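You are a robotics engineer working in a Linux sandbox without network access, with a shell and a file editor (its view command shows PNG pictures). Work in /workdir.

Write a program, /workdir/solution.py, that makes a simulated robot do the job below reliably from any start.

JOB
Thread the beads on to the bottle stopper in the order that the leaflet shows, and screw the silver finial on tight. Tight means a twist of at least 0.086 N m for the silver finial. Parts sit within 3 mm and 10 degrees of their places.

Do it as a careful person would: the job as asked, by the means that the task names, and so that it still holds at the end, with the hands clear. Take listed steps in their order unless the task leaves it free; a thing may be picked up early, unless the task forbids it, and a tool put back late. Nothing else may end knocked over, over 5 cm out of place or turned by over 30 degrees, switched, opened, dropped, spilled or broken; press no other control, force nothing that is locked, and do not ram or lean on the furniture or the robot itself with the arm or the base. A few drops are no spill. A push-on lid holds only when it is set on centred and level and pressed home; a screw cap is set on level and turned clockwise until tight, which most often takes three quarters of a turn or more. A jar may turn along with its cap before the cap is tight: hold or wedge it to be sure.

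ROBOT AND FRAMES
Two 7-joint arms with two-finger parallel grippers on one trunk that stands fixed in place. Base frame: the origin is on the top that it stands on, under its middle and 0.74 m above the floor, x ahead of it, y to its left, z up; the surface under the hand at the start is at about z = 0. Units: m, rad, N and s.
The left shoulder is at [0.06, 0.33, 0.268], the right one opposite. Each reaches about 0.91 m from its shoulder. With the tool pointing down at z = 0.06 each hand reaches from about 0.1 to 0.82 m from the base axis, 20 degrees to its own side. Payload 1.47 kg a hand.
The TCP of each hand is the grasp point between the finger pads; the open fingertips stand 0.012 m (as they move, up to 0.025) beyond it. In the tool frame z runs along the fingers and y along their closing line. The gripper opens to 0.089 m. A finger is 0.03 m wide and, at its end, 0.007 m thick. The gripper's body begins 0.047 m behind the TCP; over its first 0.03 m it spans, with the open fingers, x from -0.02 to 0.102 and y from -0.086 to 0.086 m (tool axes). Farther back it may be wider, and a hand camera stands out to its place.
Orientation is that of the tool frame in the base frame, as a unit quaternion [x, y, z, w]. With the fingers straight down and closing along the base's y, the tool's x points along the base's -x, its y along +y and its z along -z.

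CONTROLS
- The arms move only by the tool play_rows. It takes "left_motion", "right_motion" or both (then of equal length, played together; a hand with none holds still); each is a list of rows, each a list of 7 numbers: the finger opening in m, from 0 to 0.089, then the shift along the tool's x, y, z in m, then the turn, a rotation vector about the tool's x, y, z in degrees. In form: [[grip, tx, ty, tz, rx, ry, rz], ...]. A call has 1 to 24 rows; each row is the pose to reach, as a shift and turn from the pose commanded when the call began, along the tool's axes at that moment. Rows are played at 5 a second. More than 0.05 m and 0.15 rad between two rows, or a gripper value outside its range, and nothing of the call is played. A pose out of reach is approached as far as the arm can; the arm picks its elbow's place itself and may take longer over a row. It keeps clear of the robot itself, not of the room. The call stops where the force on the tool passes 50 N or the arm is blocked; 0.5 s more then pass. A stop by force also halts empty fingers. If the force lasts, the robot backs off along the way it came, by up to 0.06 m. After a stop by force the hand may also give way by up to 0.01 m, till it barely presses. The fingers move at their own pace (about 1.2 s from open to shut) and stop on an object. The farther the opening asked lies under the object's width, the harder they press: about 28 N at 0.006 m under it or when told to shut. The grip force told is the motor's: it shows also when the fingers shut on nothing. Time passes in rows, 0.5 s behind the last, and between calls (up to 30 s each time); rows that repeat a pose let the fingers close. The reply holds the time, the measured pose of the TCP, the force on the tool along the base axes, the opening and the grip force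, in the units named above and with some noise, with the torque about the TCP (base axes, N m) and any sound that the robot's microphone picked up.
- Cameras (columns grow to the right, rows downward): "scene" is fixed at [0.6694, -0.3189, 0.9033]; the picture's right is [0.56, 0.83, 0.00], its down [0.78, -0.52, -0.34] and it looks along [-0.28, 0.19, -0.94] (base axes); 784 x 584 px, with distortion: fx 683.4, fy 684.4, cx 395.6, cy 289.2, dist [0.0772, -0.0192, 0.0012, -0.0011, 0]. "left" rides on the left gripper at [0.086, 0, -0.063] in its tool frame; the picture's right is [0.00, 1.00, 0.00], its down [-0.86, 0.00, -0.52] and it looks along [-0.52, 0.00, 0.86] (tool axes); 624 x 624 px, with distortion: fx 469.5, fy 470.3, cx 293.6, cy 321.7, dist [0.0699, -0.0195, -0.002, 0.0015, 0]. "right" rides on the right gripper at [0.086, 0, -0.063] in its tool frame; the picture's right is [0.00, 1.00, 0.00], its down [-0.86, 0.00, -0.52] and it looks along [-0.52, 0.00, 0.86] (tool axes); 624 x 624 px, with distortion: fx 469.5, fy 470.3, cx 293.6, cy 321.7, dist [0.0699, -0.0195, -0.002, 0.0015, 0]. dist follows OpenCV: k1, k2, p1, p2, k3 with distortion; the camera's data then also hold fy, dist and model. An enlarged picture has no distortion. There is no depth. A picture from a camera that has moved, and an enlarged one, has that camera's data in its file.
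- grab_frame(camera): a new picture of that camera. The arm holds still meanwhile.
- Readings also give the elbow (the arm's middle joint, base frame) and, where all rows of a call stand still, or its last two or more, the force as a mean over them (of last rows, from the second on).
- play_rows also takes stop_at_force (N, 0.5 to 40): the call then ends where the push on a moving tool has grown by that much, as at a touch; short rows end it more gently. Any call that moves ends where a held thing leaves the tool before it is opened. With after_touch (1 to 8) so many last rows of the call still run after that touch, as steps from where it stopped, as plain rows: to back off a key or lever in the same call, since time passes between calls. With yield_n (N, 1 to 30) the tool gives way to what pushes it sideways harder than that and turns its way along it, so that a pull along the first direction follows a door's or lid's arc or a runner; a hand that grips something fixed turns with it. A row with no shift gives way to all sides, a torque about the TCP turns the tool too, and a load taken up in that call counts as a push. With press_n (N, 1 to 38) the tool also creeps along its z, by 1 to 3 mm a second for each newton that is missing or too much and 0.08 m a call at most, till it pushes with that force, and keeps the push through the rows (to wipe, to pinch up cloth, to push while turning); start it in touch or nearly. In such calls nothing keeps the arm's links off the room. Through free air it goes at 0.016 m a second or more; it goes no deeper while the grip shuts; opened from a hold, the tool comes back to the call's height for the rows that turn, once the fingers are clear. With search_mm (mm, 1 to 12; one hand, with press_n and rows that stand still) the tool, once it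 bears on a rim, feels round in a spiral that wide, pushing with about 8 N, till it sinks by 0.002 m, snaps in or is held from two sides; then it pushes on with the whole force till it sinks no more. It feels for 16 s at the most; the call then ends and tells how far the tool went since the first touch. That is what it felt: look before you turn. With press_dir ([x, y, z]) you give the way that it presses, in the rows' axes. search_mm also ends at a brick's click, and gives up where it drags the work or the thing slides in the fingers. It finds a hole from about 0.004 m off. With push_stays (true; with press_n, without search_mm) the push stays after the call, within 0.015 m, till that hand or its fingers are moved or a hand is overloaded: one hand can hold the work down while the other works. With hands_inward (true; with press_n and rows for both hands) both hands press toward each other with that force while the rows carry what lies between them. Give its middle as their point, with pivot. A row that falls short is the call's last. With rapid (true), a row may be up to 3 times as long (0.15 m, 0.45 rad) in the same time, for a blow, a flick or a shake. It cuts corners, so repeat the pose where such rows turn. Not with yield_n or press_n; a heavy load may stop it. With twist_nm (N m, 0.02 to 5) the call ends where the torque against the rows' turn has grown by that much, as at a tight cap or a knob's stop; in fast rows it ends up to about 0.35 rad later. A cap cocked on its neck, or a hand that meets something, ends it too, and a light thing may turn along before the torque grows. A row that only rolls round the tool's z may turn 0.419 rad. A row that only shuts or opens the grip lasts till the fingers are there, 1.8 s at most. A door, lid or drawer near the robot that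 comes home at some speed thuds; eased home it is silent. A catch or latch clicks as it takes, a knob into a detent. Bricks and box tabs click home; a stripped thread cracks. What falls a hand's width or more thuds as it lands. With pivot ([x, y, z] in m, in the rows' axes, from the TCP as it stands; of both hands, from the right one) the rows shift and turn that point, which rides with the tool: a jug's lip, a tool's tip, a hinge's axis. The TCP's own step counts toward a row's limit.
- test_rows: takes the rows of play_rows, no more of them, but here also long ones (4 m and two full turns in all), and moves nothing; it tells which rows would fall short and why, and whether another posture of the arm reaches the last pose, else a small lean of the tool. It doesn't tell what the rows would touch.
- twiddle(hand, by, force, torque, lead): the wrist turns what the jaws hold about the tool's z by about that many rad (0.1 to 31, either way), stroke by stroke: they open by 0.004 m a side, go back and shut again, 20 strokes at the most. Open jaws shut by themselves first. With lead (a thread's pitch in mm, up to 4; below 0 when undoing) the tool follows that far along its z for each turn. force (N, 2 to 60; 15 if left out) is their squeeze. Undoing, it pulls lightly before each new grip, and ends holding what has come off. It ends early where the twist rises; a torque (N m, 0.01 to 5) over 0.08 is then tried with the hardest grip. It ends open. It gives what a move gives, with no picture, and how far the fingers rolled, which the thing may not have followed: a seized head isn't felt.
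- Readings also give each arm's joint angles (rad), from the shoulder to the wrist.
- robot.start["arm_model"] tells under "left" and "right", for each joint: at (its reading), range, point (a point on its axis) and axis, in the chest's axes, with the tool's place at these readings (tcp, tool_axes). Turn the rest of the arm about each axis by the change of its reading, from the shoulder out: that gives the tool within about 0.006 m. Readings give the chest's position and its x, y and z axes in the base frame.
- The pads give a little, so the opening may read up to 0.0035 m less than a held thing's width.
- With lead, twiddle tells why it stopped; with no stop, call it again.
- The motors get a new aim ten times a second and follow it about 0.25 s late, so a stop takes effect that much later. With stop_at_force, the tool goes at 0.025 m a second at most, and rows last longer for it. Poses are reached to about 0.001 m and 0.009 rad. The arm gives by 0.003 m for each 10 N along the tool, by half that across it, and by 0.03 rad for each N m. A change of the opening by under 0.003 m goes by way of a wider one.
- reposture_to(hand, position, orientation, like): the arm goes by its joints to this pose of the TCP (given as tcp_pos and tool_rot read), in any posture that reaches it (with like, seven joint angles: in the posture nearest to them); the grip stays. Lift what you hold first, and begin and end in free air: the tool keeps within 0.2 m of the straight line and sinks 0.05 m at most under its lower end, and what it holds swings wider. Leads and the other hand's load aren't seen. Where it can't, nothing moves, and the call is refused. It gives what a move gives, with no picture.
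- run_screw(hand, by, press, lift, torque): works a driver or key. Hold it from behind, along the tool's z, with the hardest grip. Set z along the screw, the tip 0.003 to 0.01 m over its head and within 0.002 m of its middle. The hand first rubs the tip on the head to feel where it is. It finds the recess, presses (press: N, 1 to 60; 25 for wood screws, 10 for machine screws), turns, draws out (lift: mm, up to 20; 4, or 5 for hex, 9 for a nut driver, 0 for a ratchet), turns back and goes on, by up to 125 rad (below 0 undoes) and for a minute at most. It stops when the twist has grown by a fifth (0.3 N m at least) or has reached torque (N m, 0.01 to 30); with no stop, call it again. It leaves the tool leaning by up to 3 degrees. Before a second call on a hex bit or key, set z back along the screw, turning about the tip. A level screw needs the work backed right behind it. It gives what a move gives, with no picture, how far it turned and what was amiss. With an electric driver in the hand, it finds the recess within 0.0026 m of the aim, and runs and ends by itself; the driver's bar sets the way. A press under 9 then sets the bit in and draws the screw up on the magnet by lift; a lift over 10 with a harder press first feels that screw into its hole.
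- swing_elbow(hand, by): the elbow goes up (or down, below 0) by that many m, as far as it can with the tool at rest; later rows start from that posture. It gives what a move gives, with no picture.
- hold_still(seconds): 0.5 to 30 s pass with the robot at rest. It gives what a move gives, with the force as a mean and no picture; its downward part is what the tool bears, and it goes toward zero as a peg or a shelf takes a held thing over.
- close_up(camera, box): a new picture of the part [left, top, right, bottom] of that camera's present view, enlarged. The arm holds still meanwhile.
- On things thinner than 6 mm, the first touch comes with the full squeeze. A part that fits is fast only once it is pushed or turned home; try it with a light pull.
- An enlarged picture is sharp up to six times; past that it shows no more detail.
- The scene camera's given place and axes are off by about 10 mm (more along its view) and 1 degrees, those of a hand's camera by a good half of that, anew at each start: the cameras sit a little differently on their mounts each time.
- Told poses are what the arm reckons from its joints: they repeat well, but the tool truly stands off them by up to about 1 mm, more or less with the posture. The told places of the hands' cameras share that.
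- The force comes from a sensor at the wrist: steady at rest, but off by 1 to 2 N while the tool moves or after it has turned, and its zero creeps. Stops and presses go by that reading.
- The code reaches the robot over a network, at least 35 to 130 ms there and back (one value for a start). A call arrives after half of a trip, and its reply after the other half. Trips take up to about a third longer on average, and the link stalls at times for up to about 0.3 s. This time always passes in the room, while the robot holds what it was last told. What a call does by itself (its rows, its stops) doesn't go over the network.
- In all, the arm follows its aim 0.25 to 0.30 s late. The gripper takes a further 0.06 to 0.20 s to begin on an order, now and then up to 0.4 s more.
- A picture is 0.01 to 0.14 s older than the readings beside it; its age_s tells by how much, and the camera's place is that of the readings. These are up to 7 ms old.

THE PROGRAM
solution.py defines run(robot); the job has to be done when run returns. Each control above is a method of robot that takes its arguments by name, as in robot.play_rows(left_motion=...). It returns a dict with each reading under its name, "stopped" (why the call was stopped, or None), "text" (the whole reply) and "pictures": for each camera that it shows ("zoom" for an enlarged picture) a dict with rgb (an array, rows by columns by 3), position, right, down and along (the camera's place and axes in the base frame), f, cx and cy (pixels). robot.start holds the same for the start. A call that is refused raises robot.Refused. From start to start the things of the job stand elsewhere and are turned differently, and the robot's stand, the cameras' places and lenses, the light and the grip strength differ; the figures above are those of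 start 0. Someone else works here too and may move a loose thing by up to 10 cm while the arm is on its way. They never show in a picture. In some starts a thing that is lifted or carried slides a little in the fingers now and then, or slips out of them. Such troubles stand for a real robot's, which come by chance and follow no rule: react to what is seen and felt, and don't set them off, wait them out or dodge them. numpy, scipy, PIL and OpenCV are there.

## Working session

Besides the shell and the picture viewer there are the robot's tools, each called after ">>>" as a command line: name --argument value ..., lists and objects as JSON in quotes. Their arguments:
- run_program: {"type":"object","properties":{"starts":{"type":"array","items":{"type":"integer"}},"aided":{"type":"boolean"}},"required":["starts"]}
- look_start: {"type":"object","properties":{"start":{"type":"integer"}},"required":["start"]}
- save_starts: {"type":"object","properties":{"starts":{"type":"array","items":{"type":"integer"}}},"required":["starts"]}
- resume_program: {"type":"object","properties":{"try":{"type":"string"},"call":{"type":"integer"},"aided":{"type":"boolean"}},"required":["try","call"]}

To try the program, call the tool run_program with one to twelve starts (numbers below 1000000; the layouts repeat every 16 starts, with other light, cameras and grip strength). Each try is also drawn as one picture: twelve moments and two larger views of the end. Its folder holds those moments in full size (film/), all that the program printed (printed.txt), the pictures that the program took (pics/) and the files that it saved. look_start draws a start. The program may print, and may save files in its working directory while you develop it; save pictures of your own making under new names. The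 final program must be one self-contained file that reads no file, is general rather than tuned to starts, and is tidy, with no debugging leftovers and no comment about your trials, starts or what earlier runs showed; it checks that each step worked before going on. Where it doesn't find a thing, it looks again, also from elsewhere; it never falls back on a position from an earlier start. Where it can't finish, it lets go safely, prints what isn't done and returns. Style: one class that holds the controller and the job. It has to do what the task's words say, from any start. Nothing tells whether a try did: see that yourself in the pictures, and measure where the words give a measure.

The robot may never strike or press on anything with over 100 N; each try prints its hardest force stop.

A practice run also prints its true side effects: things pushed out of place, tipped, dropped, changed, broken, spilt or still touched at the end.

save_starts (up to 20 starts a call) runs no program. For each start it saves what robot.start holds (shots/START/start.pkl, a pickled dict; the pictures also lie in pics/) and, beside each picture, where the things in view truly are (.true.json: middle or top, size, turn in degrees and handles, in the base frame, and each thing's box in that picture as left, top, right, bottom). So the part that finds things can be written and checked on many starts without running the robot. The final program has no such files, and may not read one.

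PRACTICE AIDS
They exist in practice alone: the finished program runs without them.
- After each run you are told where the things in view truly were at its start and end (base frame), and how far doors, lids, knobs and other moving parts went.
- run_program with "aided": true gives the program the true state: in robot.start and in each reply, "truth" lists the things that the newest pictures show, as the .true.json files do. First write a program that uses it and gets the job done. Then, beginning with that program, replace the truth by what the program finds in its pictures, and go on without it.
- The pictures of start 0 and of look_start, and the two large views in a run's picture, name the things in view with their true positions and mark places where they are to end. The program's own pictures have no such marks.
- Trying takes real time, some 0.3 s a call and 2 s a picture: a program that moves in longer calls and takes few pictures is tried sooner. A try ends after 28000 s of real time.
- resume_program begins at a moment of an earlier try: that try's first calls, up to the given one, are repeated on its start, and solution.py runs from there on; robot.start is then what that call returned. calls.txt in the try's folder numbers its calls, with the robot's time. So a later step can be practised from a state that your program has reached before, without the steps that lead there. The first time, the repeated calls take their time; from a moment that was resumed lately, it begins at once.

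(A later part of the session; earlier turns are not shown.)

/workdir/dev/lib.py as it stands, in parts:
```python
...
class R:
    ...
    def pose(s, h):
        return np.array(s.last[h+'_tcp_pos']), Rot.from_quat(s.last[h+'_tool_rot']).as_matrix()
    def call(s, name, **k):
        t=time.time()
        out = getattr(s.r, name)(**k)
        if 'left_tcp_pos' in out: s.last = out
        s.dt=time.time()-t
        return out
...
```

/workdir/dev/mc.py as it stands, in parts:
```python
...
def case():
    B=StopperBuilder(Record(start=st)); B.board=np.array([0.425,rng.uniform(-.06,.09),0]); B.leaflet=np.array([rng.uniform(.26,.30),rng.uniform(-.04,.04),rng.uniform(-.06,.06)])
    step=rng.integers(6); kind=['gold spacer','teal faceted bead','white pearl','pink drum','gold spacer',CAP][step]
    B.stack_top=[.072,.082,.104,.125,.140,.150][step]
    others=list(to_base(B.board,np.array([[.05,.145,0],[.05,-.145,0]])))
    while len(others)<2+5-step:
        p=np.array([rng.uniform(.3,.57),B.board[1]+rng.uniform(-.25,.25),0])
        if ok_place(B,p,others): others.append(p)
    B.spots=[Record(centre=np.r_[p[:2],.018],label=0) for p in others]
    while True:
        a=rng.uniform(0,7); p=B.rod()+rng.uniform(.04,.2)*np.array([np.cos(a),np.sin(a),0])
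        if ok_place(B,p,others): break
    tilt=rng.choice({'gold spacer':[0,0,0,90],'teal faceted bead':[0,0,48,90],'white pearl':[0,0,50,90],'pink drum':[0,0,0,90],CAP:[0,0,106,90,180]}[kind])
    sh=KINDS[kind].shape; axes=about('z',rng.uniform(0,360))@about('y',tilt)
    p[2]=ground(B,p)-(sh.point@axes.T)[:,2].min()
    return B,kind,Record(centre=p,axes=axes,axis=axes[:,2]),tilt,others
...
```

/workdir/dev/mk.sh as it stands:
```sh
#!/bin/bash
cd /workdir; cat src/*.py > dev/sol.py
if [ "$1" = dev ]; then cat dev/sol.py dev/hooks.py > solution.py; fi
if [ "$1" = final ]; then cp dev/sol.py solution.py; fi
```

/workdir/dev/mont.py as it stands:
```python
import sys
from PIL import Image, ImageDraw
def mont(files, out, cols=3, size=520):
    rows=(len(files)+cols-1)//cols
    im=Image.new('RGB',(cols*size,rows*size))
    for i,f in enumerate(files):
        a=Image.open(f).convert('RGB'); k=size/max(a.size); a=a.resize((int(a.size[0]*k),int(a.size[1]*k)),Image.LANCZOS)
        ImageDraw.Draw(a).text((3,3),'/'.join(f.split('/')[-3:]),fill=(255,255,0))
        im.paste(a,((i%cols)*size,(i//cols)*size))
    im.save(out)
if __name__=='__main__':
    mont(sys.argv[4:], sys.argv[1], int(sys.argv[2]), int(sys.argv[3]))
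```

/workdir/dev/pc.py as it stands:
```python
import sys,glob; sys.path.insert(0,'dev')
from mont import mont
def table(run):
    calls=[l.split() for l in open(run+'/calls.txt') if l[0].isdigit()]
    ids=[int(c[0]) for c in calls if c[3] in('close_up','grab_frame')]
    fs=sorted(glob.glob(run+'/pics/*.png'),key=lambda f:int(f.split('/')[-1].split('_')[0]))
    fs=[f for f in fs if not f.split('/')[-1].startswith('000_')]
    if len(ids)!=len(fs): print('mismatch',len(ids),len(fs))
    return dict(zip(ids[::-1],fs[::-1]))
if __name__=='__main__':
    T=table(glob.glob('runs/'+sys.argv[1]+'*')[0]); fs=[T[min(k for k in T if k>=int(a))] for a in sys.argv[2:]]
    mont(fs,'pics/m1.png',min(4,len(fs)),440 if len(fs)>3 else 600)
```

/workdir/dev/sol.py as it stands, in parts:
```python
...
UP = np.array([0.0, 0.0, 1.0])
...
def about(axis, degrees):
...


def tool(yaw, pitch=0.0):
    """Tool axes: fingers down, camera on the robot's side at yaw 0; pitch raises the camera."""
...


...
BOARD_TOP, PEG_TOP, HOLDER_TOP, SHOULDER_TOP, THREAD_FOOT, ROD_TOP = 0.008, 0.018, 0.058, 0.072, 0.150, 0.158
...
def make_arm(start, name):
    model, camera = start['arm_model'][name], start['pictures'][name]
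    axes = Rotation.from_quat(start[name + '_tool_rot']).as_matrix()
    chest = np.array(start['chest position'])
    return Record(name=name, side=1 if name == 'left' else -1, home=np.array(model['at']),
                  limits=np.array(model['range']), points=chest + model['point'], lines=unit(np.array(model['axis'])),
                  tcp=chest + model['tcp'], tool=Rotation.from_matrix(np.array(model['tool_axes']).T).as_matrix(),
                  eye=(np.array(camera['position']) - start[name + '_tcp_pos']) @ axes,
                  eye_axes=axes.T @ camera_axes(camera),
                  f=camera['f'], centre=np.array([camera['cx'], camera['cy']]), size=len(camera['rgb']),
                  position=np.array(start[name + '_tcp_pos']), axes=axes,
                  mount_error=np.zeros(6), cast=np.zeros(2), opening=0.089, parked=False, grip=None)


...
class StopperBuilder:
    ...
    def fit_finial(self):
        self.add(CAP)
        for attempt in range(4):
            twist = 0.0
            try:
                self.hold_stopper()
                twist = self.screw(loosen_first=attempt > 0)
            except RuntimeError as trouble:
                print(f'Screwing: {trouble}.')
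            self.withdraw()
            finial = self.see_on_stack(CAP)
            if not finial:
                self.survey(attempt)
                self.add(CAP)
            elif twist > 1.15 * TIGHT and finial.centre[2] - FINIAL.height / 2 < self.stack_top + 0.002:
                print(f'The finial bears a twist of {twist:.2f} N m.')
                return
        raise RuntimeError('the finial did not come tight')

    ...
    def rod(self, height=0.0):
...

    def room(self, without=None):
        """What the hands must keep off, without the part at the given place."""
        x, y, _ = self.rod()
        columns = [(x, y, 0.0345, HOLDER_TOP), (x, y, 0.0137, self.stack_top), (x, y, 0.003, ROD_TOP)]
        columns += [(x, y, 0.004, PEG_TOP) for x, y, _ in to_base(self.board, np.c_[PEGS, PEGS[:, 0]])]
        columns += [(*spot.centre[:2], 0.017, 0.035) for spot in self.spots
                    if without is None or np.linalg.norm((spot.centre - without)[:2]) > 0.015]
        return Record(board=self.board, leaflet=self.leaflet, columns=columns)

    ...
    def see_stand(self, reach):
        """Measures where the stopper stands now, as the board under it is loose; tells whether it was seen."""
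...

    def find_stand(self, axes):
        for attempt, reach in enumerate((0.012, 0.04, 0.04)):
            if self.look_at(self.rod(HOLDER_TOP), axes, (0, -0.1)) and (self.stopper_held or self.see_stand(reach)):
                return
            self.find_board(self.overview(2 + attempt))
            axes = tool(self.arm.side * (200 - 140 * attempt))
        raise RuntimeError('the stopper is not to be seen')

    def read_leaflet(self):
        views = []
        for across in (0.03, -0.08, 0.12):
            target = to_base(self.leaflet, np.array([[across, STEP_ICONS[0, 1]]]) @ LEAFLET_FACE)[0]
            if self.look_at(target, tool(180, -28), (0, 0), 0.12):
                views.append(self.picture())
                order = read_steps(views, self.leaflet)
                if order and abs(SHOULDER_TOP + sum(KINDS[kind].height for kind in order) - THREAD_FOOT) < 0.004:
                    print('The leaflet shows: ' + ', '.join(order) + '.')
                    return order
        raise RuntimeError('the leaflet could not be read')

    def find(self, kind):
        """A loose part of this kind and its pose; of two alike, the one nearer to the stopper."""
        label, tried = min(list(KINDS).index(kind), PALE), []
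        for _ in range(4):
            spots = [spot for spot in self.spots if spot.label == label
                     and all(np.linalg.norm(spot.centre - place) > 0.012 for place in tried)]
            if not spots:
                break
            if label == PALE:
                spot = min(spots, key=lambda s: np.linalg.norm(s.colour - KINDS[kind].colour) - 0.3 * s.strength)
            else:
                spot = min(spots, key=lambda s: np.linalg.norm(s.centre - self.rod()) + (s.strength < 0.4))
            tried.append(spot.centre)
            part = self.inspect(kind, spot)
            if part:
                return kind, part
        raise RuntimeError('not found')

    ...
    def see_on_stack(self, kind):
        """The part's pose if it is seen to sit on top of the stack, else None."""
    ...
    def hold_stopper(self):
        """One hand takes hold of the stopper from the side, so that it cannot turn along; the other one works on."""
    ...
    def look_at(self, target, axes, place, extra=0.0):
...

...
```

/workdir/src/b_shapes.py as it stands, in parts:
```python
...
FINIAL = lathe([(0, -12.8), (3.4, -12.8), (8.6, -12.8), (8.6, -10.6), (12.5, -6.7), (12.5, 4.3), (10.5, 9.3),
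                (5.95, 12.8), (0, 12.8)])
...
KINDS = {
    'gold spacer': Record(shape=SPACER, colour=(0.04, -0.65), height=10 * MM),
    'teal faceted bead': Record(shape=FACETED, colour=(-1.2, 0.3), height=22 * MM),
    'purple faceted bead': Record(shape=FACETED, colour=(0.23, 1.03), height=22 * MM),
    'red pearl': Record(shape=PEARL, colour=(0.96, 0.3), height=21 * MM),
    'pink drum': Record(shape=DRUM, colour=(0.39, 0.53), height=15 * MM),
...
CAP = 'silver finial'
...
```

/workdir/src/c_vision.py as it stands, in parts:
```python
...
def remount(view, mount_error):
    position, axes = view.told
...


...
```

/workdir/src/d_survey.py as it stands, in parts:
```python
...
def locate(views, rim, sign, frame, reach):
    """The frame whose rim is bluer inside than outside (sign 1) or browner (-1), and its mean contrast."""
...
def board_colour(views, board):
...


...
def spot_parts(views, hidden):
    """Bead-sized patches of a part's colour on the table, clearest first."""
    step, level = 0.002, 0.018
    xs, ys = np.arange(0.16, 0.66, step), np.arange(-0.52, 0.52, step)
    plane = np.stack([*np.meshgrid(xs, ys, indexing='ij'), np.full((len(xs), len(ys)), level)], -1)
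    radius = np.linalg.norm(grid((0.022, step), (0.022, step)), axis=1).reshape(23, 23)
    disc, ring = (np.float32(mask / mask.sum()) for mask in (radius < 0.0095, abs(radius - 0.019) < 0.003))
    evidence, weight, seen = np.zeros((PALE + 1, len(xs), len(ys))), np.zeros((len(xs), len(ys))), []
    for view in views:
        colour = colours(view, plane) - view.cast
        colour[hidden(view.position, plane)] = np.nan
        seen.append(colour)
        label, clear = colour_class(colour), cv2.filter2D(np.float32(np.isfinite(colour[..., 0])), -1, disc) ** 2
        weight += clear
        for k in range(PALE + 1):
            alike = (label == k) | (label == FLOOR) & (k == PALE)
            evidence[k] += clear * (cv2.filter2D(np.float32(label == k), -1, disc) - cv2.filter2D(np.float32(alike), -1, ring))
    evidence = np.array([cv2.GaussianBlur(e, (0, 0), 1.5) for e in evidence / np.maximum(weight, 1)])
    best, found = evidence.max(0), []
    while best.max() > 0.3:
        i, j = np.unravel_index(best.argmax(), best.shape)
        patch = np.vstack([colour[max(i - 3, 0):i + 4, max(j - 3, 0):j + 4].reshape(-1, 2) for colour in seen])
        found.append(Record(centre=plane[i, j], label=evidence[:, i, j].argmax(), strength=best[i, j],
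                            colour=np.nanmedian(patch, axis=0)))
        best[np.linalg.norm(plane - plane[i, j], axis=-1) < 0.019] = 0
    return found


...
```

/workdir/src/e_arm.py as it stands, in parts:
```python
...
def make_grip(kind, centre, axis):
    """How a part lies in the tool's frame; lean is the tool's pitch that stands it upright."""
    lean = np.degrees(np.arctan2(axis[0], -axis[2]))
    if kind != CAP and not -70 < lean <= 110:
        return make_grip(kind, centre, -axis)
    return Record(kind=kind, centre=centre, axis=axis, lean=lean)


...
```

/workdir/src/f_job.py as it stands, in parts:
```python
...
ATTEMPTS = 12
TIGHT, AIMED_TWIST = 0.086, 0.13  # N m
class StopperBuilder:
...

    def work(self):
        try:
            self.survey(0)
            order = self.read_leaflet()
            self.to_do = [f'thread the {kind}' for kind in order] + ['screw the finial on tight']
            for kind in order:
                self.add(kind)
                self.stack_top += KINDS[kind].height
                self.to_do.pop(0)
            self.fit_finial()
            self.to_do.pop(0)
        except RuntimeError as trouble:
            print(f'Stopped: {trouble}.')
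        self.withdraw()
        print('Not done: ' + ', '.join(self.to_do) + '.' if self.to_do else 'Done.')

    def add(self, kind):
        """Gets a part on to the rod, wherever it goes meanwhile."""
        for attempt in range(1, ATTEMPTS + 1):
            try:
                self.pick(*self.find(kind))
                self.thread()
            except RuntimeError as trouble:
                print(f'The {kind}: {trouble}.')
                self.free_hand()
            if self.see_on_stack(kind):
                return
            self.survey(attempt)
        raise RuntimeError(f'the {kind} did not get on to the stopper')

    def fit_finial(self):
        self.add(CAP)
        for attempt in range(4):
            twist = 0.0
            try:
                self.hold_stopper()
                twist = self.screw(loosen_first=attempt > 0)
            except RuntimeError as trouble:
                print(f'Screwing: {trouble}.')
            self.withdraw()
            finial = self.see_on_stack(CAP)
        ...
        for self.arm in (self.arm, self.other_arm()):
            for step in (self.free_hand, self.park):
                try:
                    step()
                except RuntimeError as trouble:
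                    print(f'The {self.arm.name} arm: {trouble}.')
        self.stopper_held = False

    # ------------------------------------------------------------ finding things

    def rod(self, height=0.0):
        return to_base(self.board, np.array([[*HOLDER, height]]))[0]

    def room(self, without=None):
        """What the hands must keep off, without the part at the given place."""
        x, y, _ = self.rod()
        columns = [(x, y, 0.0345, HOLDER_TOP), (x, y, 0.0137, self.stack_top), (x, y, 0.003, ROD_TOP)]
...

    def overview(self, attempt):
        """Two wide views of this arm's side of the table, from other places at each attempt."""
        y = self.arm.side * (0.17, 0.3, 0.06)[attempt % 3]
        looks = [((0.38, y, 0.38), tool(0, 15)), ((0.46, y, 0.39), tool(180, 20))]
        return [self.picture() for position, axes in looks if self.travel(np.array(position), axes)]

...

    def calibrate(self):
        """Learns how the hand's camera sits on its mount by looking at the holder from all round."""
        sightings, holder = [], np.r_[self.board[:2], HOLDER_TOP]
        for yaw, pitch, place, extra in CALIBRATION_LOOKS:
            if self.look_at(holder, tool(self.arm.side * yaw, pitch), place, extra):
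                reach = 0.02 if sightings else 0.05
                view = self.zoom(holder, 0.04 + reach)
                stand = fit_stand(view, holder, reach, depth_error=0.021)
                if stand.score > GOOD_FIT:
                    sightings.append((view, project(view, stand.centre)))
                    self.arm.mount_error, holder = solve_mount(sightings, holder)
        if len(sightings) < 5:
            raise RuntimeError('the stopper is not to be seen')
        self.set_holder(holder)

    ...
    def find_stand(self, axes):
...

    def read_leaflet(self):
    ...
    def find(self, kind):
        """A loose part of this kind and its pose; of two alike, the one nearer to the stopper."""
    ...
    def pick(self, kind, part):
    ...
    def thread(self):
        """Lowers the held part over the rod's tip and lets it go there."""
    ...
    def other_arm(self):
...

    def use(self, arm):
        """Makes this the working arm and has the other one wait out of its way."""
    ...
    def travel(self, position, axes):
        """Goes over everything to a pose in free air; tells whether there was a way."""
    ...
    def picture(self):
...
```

```bash
cd /workdir && cut -c1-220 runs/023_start1/dbg.txt; cut -c1-100 runs/023_start1/calls.txt | tr '\n' ';' | sed 's/ s / /g'; echo; for s in 4 2 5; do echo == $s; grep -E "stroke|FAIL|STOP|j1|see_on_stack silver" runs/023_start$s/dbg.txt | cut -c1-200; done; wc -l dev/mc0.txt
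```

```text
   25/  41 l calibrate mount [ 2.2  3.2 -6.1] [-0.5  0.1  0. ] rod [396.2  89.5   0. ]
   53/  84 r calibrate FAIL the stopper is not to be seen 0.16 0.15 0.16 call 40
   53/  84 r survey FAIL the stopper is not to be seen 0.16 0.15 0.16 call 40
1 3.5 reposture_to;2 5.2 reposture_to;3 5.2 grab_frame;4 9.7 reposture_to;5 9.8 grab_frame;6 11.7 reposture_to;7 11.8 close_up;8 13.2 reposture_to;9 13.3 close_up;10 15.8 reposture_to;11 15.9 close_up;12 18.1 reposture_to;13 18.2 close_up;14 19.1 play_rows;15 21.6 reposture_to;16 21.7 close_up;17 23.0 reposture_to;18 23.1 close_up;19 25.4 reposture_to;20 25.5 close_up;21 28.6 reposture_to;22 32.4 reposture_to;23 32.5 grab_frame;24 36.9 reposture_to;25 37.0 grab_frame;26 39.2 reposture_to;27 39.2 close_up;28 40.5 reposture_to;29 40.6 close_up;30 43.4 reposture_to;31 43.4 close_up;32 45.6 reposture_to;33 45.7 close_up;34 46.7 play_rows;35 49.4 reposture_to;36 49.4 close_up;37 51.0 reposture_to;38 51.1 close_up;39 53.3 reposture_to;40 53.4 close_up;41 56.7 reposture_to;
== 4
  130/ 215 r pick FAIL no longer where it was 0.05 call 88
  373/ 610 l call play_rows #262 STOP stopped in row 9 (left hand): the force on the tool changed by as much as was asked; the commanded pose now lies on the row's line, as far along as the tool got
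  381/ 623 l see_on_stack silver finial #269 0.59 0.63 [  0.2  -0.3 167.9] err silv [-0.2 -1.4  0.9] tilt 0
  408/ 679 l see_on_stack silver finial #283 0.60 [  0.7  -0.4 167.9] err silv [-0.1 -0.5  0.9] tilt 0
  427/ 768 l stroke #291 264 -> 0.020 z 181.0
  437/ 821 l stroke #296 264 -> 0.000 z 181.1
  447/ 877 l stroke #301 264 -> 0.010 z 181.2
  458/ 933 l stroke #306 264 -> 0.020 z 180.9
  469/ 989 l stroke #311 264 -> 0.020 z 180.5
  479/1032 l stroke #316 264 -> 0.000 z 181.2
  489/1079 l stroke #321 264 -> 0.020 z 179.8
  499/1127 l stroke #326 264 -> 0.030 z 180.7
  509/1172 l stroke #331 264 -> 0.120 z 176.0
  514/1196 l stroke #336 24 -> 0.110 z 181.8
  519/1219 l stroke #341 24 -> 0.210 z 180.6
  538/1263 r see_on_stack silver finial #352 0.62 0.70 [ -0.5  -0.3 162.7] err silv [-1.4 -0.5 -0.3] tilt 0
== 2
  309/ 529 l call play_rows #223 STOP stopped in row 11 (left hand): the force on the tool changed by as much as was asked; the commanded pose now lies on the row's line, as far along as the tool got
  316/ 540 l see_on_stack silver finial #230 0.61 0.71 [  0.4   0.  167.4] err silv [-0.3  0.1  0.4] tilt 0
  325/ 549 r call  j1 0.25
  327/ 550 r call  j1 0.25
  329/ 553 r call  j1 0.22
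  330/ 554 r call  j1 0.21
  340/ 580 l see_on_stack silver finial #244 0.69 [ -0.1  -1.1 167.5] err silv [ 0.1 -0.4  0.5] tilt 0
  357/ 657 l stroke #252 264 -> 0.020 z 180.9
  367/ 700 l stroke #257 264 -> -0.020 z 181.1
  377/ 747 l stroke #262 264 -> 0.030 z 180.2
  386/ 798 l stroke #267 264 -> 0.000 z 181.5
  396/ 847 l stroke #272 264 -> 0.010 z 180.6
  407/ 903 l stroke #277 264 -> 0.030 z 181.2
  416/ 949 l stroke #282 264 -> -0.010 z 181.4
  426/ 993 l stroke #287 264 -> 0.040 z 180.0
  431/1014 l stroke #292 24 -> 0.080 z 182.4
  436/1033 l stroke #297 24 -> 0.070 z 181.2
  442/1054 l stroke #302 24 -> 0.120 z 182.0
  447/1076 l stroke #307 24 -> 0.110 z 181.1
  452/1095 l stroke #312 24 -> 0.140 z 182.4
  469/1136 r see_on_stack silver finial #323 0.59 0.66 [ -0.1   0.  162.9] err silv [-1.4  0.7 -0.1] tilt 0
== 5
  259/ 437 r pick FAIL not between the fingers 0.63 call 185
  375/ 614 l call play_rows #264 STOP stopped in row 11 (left hand): the force on the tool changed by as much as was asked; the commanded pose now lies on the row's line, as far along as the tool got
  382/ 627 l see_on_stack silver finial #271 0.58 0.65 [  0.4   0.3 167.1] err silv [-0.7  0.8  0.1] tilt 0
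  410/ 678 l see_on_stack silver finial #285 0.61 [ -1.    0.3 167.4] err silv [-0.1  0.6  0.4] tilt 0
  428/ 752 l stroke #293 264 -> 0.020 z 182.1
  438/ 793 l stroke #298 264 -> -0.010 z 180.5
  449/ 840 l stroke #303 264 -> -0.010 z 180.8
  459/ 894 l stroke #308 264 -> -0.010 z 181.1
  468/ 941 l stroke #313 264 -> 0.020 z 181.3
  478/ 981 l stroke #318 264 -> 0.010 z 180.8
  488/1017 l stroke #323 264 -> 0.000 z 181.9
  498/1058 l stroke #328 264 -> 0.020 z 181.9
  508/1100 l stroke #333 264 -> 0.160 z 181.5
  527/1138 r see_on_stack silver finial #344 0.54 0.69 [ -0.3   0.8 162.8] err silv [ 0.4  1.1 -0.2] tilt 0
13 dev/mc0.txt
```

```bash
cd /workdir && python3 dev/pc.py 023_start1 23 25 27 29 31 33 36 38; cat dev/mc0.txt | cut -c1-150; top -bn1 | head -10 | tail -4
```

```text
Traceback (most recent call last):
  File "/workdir/dev/mc.py", line 32, in <module>
    G=plan_grasps(B.room(without=part.centre),kind,part)
  File "/workdir/dev/sol.py", line 547, in plan_grasps
    grip = make_grip(kind, (part.centre - position) @ axes, part.axis @ axes)
  File "/workdir/dev/sol.py", line 531, in make_grip
    return make_grip(kind, centre, -axis)
  File "/workdir/dev/sol.py", line 531, in make_grip
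    return make_grip(kind, centre, -axis)
  File "/workdir/dev/sol.py", line 531, in make_grip
    return make_grip(kind, centre, -axis)
RecursionError: maximum recursion depth exceeded
  PID USER      PR  NI    VIRT    RES    SHR S  %CPU  %MEM     TIME+ COMMAND
    1 root      10 -10   64968  13200  10076 S   0.0   0.3   0:51.18 process_a+
    2 root      20   0       0      0      0 S   0.0   0.0   0:00.00 kthreadd
    3 root      20   0       0      0      0 S   0.0   0.0   0:00.00 pool_work+
```

View /workdir/pics/m1.png

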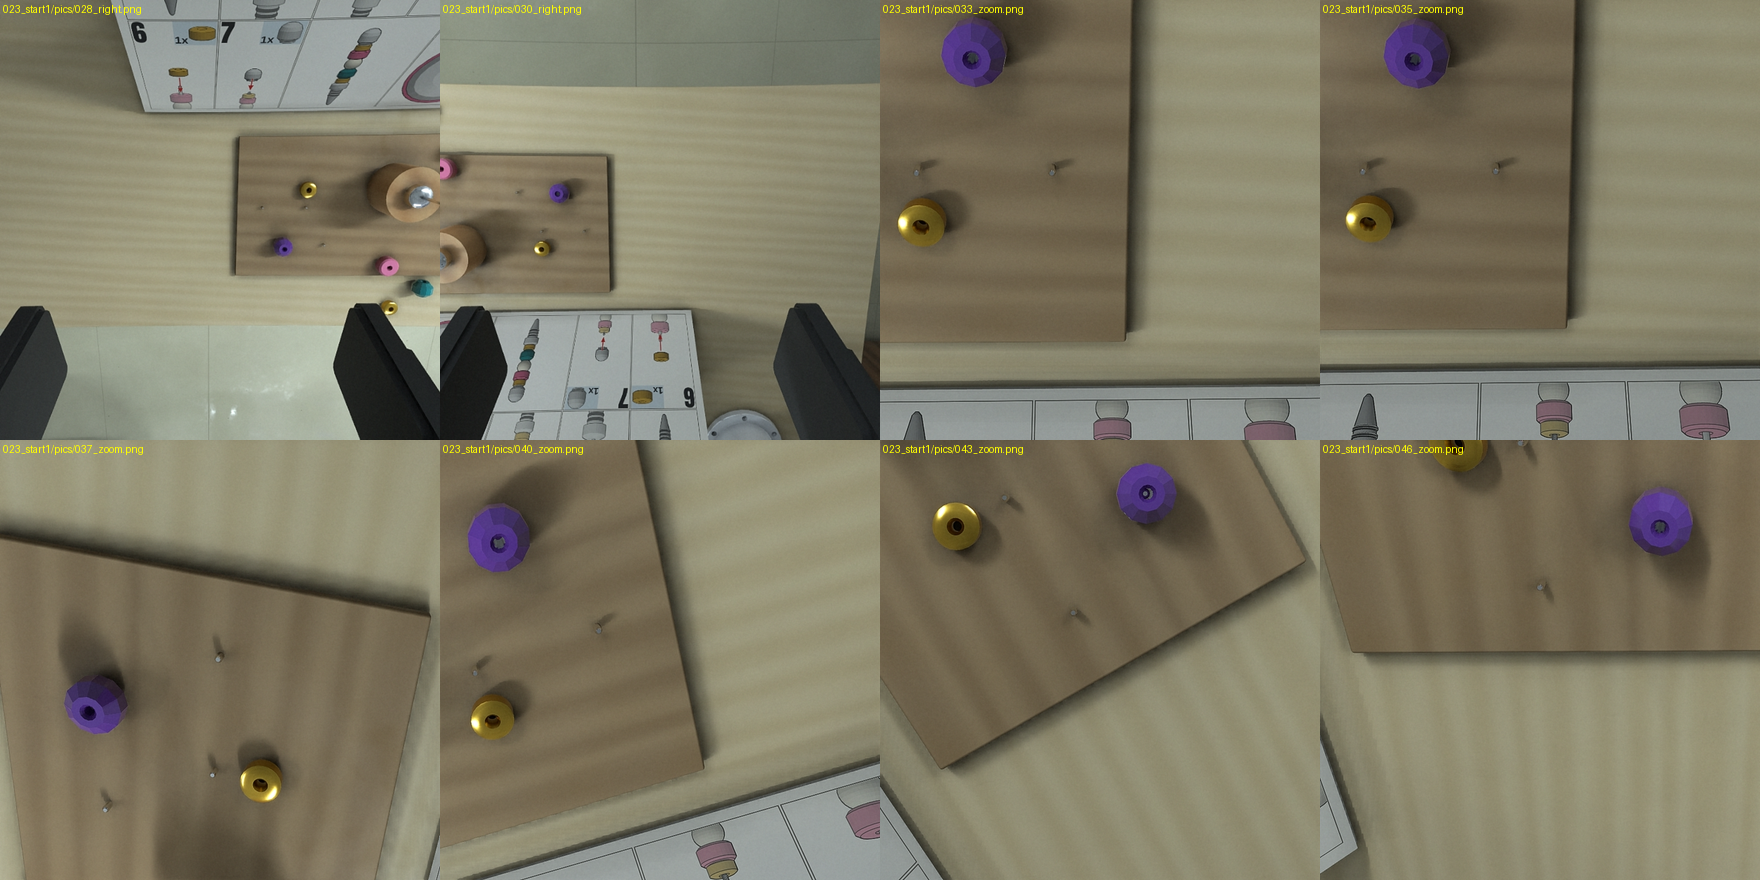

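```bash
cd /workdir && grep -n -B6 -A14 "not between" runs/023_start5/dbg.txt | cut -c1-230; python3 dev/pc.py 023_start5 173 180 188 
```

```text
46-  230/ 389 r touch short [0.2 0.4 0.5] F [-0.3  0.   0.1] part z 136.0
47-  236/ 399 r see_stand [395.1  -9.7] 0.56
48-  239/ 405 r see_on_stack pink drum #168 0.56 0.67 [ -0.3   0.5 132.3] err pink [-0.2  0.8 -0.7] tilt 0
49-  246/ 422 r inspect gold spacer #177 spot [ 542. -114.] sc 0.68 c [ 541.4 -122.2    5.4] tilt 1 az 67 err gold [ 0.4 -0.2  0.4] tilt 0
50-  246/ 422 r choose_grasp right yaw -173 tilt 0 lean 0 grip [-8.   0.  20.8] free 8.0 cost -6.8 (best -6.8 of 26)
51-  258/ 436 r touch short [-0.1  0.8  0.5] F [ 0.  -0.2  0. ]
52:  259/ 437 r pick FAIL not between the fingers 0.63 call 185
53-  267/ 447 r see_stand [395.2  -9.6] 0.56
54-  274/ 458 r see_stand [395.   -9.5] 0.64
55-  276/ 462 r see_on_stack gold spacer #198 0.64 0.16 NONE [  0.9  -1.6 140.4]
56-  302/ 495 l see_stand [394.1  -9.8] 0.57
57-  302/ 496 l survey board [424.1  -9.8  -0. ] leaf [279.    1.   -4.4] pu(476,-154)0.91 re(474,136)0.82 wh(388,132)0.75 wh(620,4)0.43 wh(224,-216)0.38 go(570,-176)0.37
58-  312/ 514 r inspect gold spacer #220 spot [ 570. -176.] sc 0.68 c [ 569.8 -171.9    5.5] tilt 1 az 79 err gold [-0.2  0.1  0.5] tilt 0
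59-  312/ 515 r choose_grasp right yaw -176 tilt 0 lean 0 grip [ 0.   0.  20.7] free 8.0 cost -8.0 (best -8.0 of 600)
60-  325/ 528 r touch short [ 0.4 -0.5 -0.1] F [-0.2  0.1  0.1]
61-  327/ 530 r pick last look 0.65 shift [ 0.3  0.6 -0. ] gap 20.5 force 23
62-  330/ 535 r carry #229 yaw -176 gap 20.5
63-  330/ 537 r see_stand [395.4  -9.4] 0.57
64-  330/ 538 r measure_grip #231 0.53 c [-0.5  1.  21.9] lean -0.8 roll -0.1 moved 1.9 err gold [-0.5  1.1 -0.9] tilt 0
65-  334/ 545 r touch short [-0.3  0.  -0. ] F [-0.1  0.   0. ] part z 154.0
66-  336/ 548 r touch short [-0.3 -0.2  0.2] F [ 0.  -0.2 -0.1] part z 148.2
```

View /workdir/pics/m1.png

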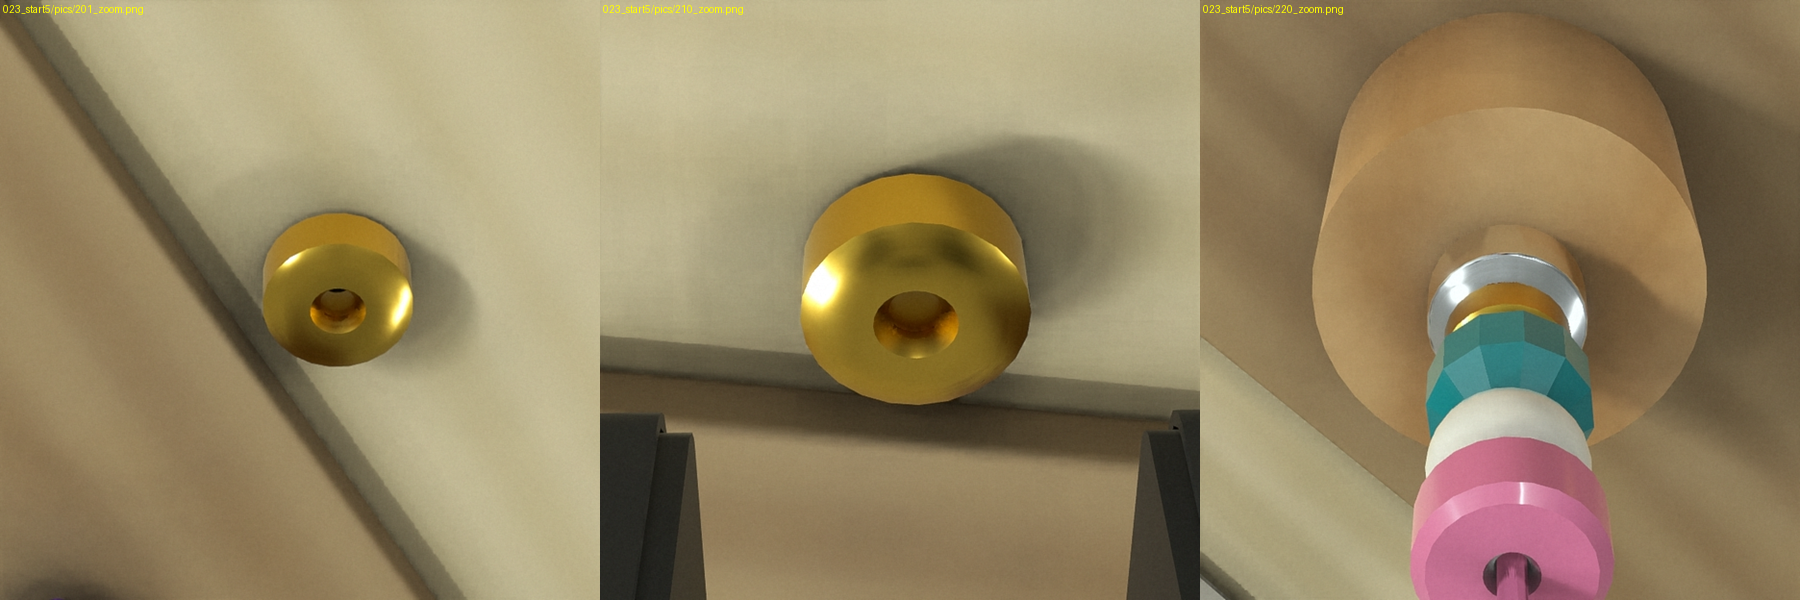

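```bash
cd /workdir && cat > dev/ed.py <<'EOF'
E,F,D,C,B='src/e_arm.py','src/f_job.py','src/d_survey.py','src/c_vision.py','src/b_shapes.py'
def sub(path, old, new):
    s=open(path).read(); assert s.count(old)==1,(path,old,s.count(old)); open(path,'w').write(s.replace(old,new))
def rep(path, start, end, new):
    s=open(path).read(); a=s.index(start); b=s.index(end,a+1); open(path,'w').write(s[:a]+new+s[b:])
EOF
python3 - <<'EOF'
import sys; sys.path.insert(0,'dev')
from ed import *
sub(E,'''    lean = np.degrees(np.arctan2(axis[0], -axis[2]))
    if kind != CAP and not -70 < lean <= 110:
        return make_grip(kind, centre, -axis)
    return Record(kind=kind, centre=centre, axis=axis, lean=lean)''','''    if kind != CAP and axis @ about('y', -20) @ UP > 0:
        axis = -axis
    return Record(kind=kind, centre=centre, axis=axis, lean=np.degrees(np.arctan2(axis[0], -axis[2])))''')
sub(D,'while best.max() > 0.3:','while best.max() > 0.22:')
rep(F,'    def work(self):','    # ------------------------------------------------------------ finding things','''    def work(self):
        try:
            if not any(self.attempt(self.survey) for _ in range(3)):
                raise RuntimeError('the kit was not found')
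            order = self.read_leaflet()
            self.to_do = [f'thread the {kind}' for kind in order] + ['screw the finial on tight']
            for kind in order:
                self.add(kind)
                self.stack_top += KINDS[kind].height
                self.to_do.pop(0)
            self.fit_finial()
            self.to_do.pop(0)
        except RuntimeError as trouble:
            print(f'Stopped: {trouble}.')
        self.withdraw()
        print('Not done: ' + ', '.join(self.to_do) + '.' if self.to_do else 'Done.')

    def attempt(self, step, *arguments):
        """What the step returns, or None if it runs into trouble."""
        try:
            return step(*arguments)
        except RuntimeError as trouble:
            print(f'Trouble in "{step.__name__}": {trouble}.')
            return None

    def add(self, kind):
        """Gets a part on to the rod, wherever it goes meanwhile."""
        for _ in range(ATTEMPTS):
            self.attempt(self.fetch, kind)
            self.attempt(self.free_hand)
            if self.attempt(self.see_on_stack, kind):
                return
            self.attempt(self.survey)
        raise RuntimeError(f'the {kind} did not get on to the stopper')

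    def fetch(self, kind):
        self.pick(kind, self.find(kind))
        self.thread()

    def fit_finial(self):
        self.add(CAP)
        for again in (False, True, True, True):
            twist = self.attempt(self.screw, again) or 0.0
            self.withdraw()
            finial = self.attempt(self.see_on_stack, CAP)
            if not finial:
                self.attempt(self.survey)
                self.add(CAP)
            elif twist > 1.15 * TIGHT and finial.centre[2] - FINIAL.height / 2 < self.stack_top + 0.002:
                print(f'The finial bears a twist of {twist:.2f} N m.')
                return
        raise RuntimeError('the finial did not come tight')

    def withdraw(self):
        """Leaves both hands empty and clear of the work."""
        for self.arm in (self.arm, self.other_arm()):
            self.attempt(self.free_hand)
            self.attempt(self.park)
        self.stopper_held = False

''')
rep(F,'    def overview(self','    def calibrate(self)','''    def overview(self):
        """Two wide views of this arm's side of the table, from other places than the last time."""
        y = self.arm.side * next(self.arm.lanes)
        looks = [((0.38, y, 0.38), tool(0, 15)), ((0.46, y, 0.39), tool(180, 20))]
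        return [self.picture() for position, axes in looks if self.travel(np.array(position), axes)]

    def survey(self):
        """Finds the board, the leaflet and the loose parts with both hand cameras; returns the parts' spots."""
        shots = []
        for arm in (self.arm, self.other_arm()):
            self.use(arm)
            shots.insert(0, (arm, self.overview()))
        views = [view for _, own in shots for view in own]
        if not (self.calibrated and self.attempt(self.find_stand, tool(self.arm.side * 135))):
            self.board, contrast = locate(views, board_rim, -1, self.board, (0.15, 0.25, 1.57))
            if contrast < 0.015:
                raise RuntimeError('the bead board is not to be seen')
        for arm, own in shots:
            if not arm.mount_error.any():
                self.use(arm)
                self.calibrate()
                arm.cast = board_colour([remount(view, arm.mount_error) for view in own], self.board)
            for view in own:
                view.cast = arm.cast
        self.board = locate(views, board_rim, -1, self.board, (0.02, 0.02, 0.2))[0]
        self.leaflet = locate(views, leaflet_rim, 1, self.leaflet, (0.12, 0.2, 0.5))[0]
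        self.find_stand(tool(self.arm.side * 135))
        self.spots = spot_parts(views, self.hidden)
        return self.spots

''')
EOF
grep -n "find_board\|overview" src/f_job.py
```

```text
107:    def overview(self):
118:            shots.insert(0, (arm, self.overview()))
170:            self.find_board(self.overview(2 + attempt))
```

```bash
cd /workdir && python3 - <<'EOF'
import sys; sys.path.insert(0,'dev')
from ed import *
sub(F,'if not any(self.attempt(self.survey) for _ in range(3)):','if not any(self.attempt(self.survey, count) for count in range(3)):')
sub(F,'''        for _ in range(ATTEMPTS):
            self.attempt(self.fetch, kind)
            self.attempt(self.free_hand)
            if self.attempt(self.see_on_stack, kind):
                return
            self.attempt(self.survey)
''','''        for count in range(ATTEMPTS):
            self.attempt(self.fetch, kind)
            self.attempt(self.free_hand)
            if self.attempt(self.see_on_stack, kind):
                return
            self.attempt(self.survey, count)
            if self.attempt(self.see_on_stack, kind):
                return
''')
sub(F,'''        for again in (False, True, True, True):
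            twist = self.attempt(self.screw, again) or 0.0''','''        for count in range(4):
            twist = self.attempt(self.screw, count > 0) or 0.0''')
sub(F,'''                self.attempt(self.survey)
                self.add(CAP)''','''                self.attempt(self.survey, count)
                self.add(CAP)''')
rep(F,'    def overview(self','    def calibrate(self)','''    def overview(self, count):
        """Two wide views of this arm's side of the table, from other places at each count."""
        y = self.arm.side * (0.17, 0.06, 0.3)[count % 3]
        looks = [((0.38, y, 0.38), tool(0, 15)), ((0.46, y, 0.39), tool(180, 20))]
        return [self.picture() for position, axes in looks if self.travel(np.array(position), axes)]

    def survey(self, count):
        """Finds the board, the leaflet and the loose parts with both hand cameras; returns the parts' spots."""
        shots = []
        for arm in (self.arm, self.other_arm()):
            self.use(arm)
            shots.insert(0, (arm, self.overview(count)))
        views = [view for _, own in shots for view in own]
        self.board, contrast = locate(views, board_rim, -1, np.array([0.43, 0.0, self.board[2]]), (0.16, 0.28, 1.57))
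        if contrast < 0.015:
            raise RuntimeError('the bead board is not to be seen')
        for arm, own in shots:
            if arm.cast is None:
                self.use(arm)
                self.calibrate()
                arm.cast = board_colour([remount(view, arm.mount_error) for view in own], self.board)
            for view in own:
                view.cast = arm.cast
        self.board = locate(views, board_rim, -1, self.board, (0.02, 0.02, 0.1))[0]
        self.leaflet = locate(views, leaflet_rim, 1, self.leaflet, (0.12, 0.2, 0.5))[0]
        self.find_stand(tool(self.arm.side * 135))
        self.spots = spot_parts(views, self.hidden)
        return self.spots

''')
rep(F,'    def find_stand(self','    def read_leaflet','''    def find_stand(self, axes):
        """Looks at the stand with the tool turned like this, or from other sides if it is not seen so."""
        for axes, reach in ((axes, 0.012), (tool(self.arm.side * 200), 0.04), (tool(self.arm.side * 60), 0.04)):
            if self.look_at(self.rod(HOLDER_TOP), axes, (0, -0.1)) and (self.stopper_held or self.see_stand(reach)):
                return
        raise RuntimeError('the stopper is not to be seen')

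''')
sub(E,'cast=np.zeros(2)','cast=None')
sub(F,'''            if part:
                return kind, part
        raise RuntimeError('not found')''','''            if part:
                return part
        raise RuntimeError(f'the {kind} was not found')''')
sub(F,'''        finial = self.see_on_stack(CAP)
        if not finial:
            raise RuntimeError('the finial is not on the rod')''','''        self.hold_stopper()
        finial = self.see_on_stack(CAP)
        if not finial:
            raise RuntimeError('the finial is not on the rod')''')
sub(F,'''                    if without is None or np.linalg.norm((spot.centre - without)[:2]) > 0.015]''','''                    if spot.strength > 0.3 and (without is None or np.linalg.norm((spot.centre - without)[:2]) > 0.015)]''')
EOF
bash dev/mk.sh dev; cat > dev/t13.py <<'EOF'
import sys; sys.path.insert(0,'dev')
from sol import *
for a in (-80,-60,0,60,100,120,170,-170):
    ax=np.array([np.sin(np.radians(a)),0,-np.cos(np.radians(a))]); print(a,round(make_grip('gold spacer',0,ax).lean),end='; ')
EOF
python3 dev/t13.py; (nohup python3 dev/mc.py 0 150 > dev/mc0.txt 2>&1 &) ; sleep 240; wc -l dev/mc0.txt; grep -v " ok lean" dev/mc0.txt | cut -c1-150; grep REGR dev/mc0.txt
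```

```text
-80 100; -60 -60; 0 0; 60 60; 100 100; 120 -60; 170 -10; -170 10; 8 dev/mc0.txt
Traceback (most recent call last):
  File "/workdir/dev/mc.py", line 32, in <module>
    G=plan_grasps(B.room(without=part.centre),kind,part)
                  ~~~~~~^^^^^^^^^^^^^^^^^^^^^
  File "/workdir/dev/sol.py", line 659, in room
    if spot.strength > 0.3 and (without is None or np.linalg.norm((spot.centre - without)[:2]) > 0.015)]
       ^^^^^^^^^^^^^
AttributeError: 'types.SimpleNamespace' object has no attribute 'strength'
```

```bash
cd /workdir && sed -i 's/label=0)/label=0,strength=1)/' dev/mc.py && (nohup python3 dev/mc.py 0 300 > dev/mc0.txt 2>&1 &) ; sed -n '328,336p' runs/023_start5/calls.txt; cat dev/lib.py > solution.py; cat >> solution.py <<'EOF'

def run(robot):
    r=R(robot); h='left'; o='right'
    def play(g,rows,**k):
        out=r.call('play_rows',left_motion=[[g,*map(float,x)] for x in rows],**k)
        s=[l for l in out['text'].split('\n') if 'heard' in l]
        if out['stopped'] or s: print('  ',out['stopped'],s)
        return out
    def M(out): return '%.3f/%.3f'%(out['left_moment'][2],out['right_moment'][2])
    z0=r.pose(h)[0][2]; print('z',z0)
    for i in range(9):
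        a=r.call('hold_still',seconds=1.0)
        b=play(0.009,[np.zeros(6)])
        c=play(0.009,[(0,0,0,0,0,12),(0,0,0,0,0,24)],**({'press_n':3} if i%2 else {}))
        d=r.call('hold_still',seconds=1.0)
        e=play(0.034,[np.zeros(6)])
        f=play(0.034,[(0,0,0,0,0,-24),(0,0,r.pose(h)[0][2]-z0,0,0,-24)])
        print(i,'free',M(a),'shut',M(b),'turned',M(c),'mean',M(d),'open',M(e),'gf',c['left_gripper_force'],'z %.1f'%(c['left_tcp_pos'][2]*1e3))
    print(d['text'])
EOF
```

```text
328 498.0 s play_rows
329 498.8 s play_rows
330 500.6 s play_rows
331 504.0 s play_rows
332 505.3 s play_rows
333 508.1 s play_rows
334 509.2 s play_rows
335 510.4 s play_rows
336 513.9 s reposture_to
```

>>> resume_program --try "023_start5" --call 333

```text
start 5: the program ran to its end; ended at 579 s after 54 calls; force stops 0; side effects: stopper is still touched; bead teal is still touched; picture: runs/024_start5/film.png
truly, at the start (base frame, m): gold spacer bead middle [0.486, -0.048, 0.013], turned 157.0 degrees; teal faceted bead middle [0.568, 0.022, 0.011], turned 19.0 degrees; white pearl bead middle [0.493, 0.037, 0.019], turned -87.0 degrees; pink drum bead middle [0.4, -0.228, 0.012], turned 9.0 degrees; gold spacer bead middle [0.541, -0.122, 0.005], turned -96.0 degrees; silver finial middle [0.389, 0.134, 0.021], turned -103.0 degrees; bottle stopper middle [0.395, -0.01, 0.085], turned 90.0 degrees; red pearl bead middle [0.475, 0.135, 0.019], turned 90.0 degrees; stopper leaflet middle [0.181, -0.007, 0.133], turned 85.0 degrees; bead board middle [0.425, -0.01, 0.029], turned 90.0 degrees; purple faceted bead middle [0.475, -0.155, 0.019], turned 90.0 degrees
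truly, at the end (base frame, m): gold spacer bead middle [0.394, -0.011, 0.077], turned 143.0 degrees; teal faceted bead middle [0.395, -0.011, 0.093], turned 23.0 degrees; white pearl bead middle [0.395, -0.01, 0.114], turned -99.0 degrees; pink drum bead middle [0.395, -0.01, 0.132], turned -10.0 degrees; gold spacer bead middle [0.395, -0.011, 0.145], turned -108.0 degrees; silver finial middle [0.395, -0.011, 0.163], turned 81.0 degrees; bottle stopper middle [0.395, -0.011, 0.085], turned 78.0 degrees; bead board middle [0.425, -0.01, 0.029], turned 90.0 degrees; purple faceted bead middle [0.475, -0.155, 0.019], turned 90.0 degrees; red pearl bead middle [0.475, 0.135, 0.019], turned 90.0 degrees; stopper leaflet middle [0.181, -0.007, 0.133], turned 85.0 degrees
z 0.1816
0 free 0.000/0.020 shut 0.040/-0.030 turned 0.260/-0.240 mean 0.100/-0.080 open -0.010/0.030 gf 28.3 z 182.9
1 free 0.000/0.010 shut 0.020/0.020 turned 0.090/-0.120 mean 0.050/-0.040 open 0.000/0.020 gf 28.4 z 180.3
2 free -0.010/0.020 shut 0.020/-0.010 turned 0.300/-0.290 mean 0.070/-0.060 open 0.000/0.010 gf 27.9 z 181.8
3 free -0.010/0.010 shut -0.020/0.040 turned 0.290/-0.250 mean 0.120/-0.100 open 0.000/0.050 gf 28.3 z 182.0
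4 free -0.010/0.040 shut 0.020/0.010 turned 0.180/-0.180 mean 0.100/-0.060 open -0.010/0.020 gf 28.1 z 182.6
5 free 0.000/0.030 shut 0.040/0.000 turned 0.180/-0.120 mean 0.110/-0.040 open -0.010/0.020 gf 28.0 z 180.1
6 free -0.010/0.020 shut -0.020/0.000 turned 0.210/-0.220 mean 0.090/-0.070 open -0.010/0.010 gf 27.6 z 182.8
7 free -0.020/0.020 shut 0.050/-0.040 turned 0.230/-0.230 mean 0.120/-0.130 open -0.010/0.030 gf 27.6 z 182.4
8 free 0.000/0.060 shut 0.020/0.020 turned 0.200/-0.170 mean 0.150/-0.100 open -0.010/0.070 gf 27.7 z 182.5
clock: 577.3
left_tcp_pos: [0.3943, -0.01, 0.1826]
left_tool_rot: [0.853, 0.523, 0.001, 0.002]
left_wrist_force: [1.9, -0.3, 2.5]
left_mean force: [2.1, -0.27, 2.04]
left_moment: [0.02, -0.27, 0.15]
left_finger_gap: 0.0248
left_gripper_force: 27.5
left_joint angles: [0.478, 0.073, 0.323, 2.098, -0.03, 0.97, 1.916]
left_elbow: [0.1148, 0.283, 0.5568]
right_tcp_pos: [0.3981, -0.0246, 0.0778]
right_tool_rot: [0.443, 0.576, 0.417, -0.546]
right_wrist_force: [-1.1, 0.9, -0.4]
right_mean force: [-1.16, 0.35, -0.1]
right_moment: [0.06, -0.02, -0.1]
right_finger_gap: 0.0261
right_gripper_force: 28.1
right_joint angles: [0.449, 0.665, -0.288, 2.218, 1.562, 1.698, -2.866]
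right_elbow: [0.2651, -0.2481, 0.468]
chest position: [-0.0001, -0.0002, 0.2679]
chest axes: [[1.0, 0.0, 0.0], [0.0, 1.0, 0.0], [0.0, 0.0, 1.0]]
```

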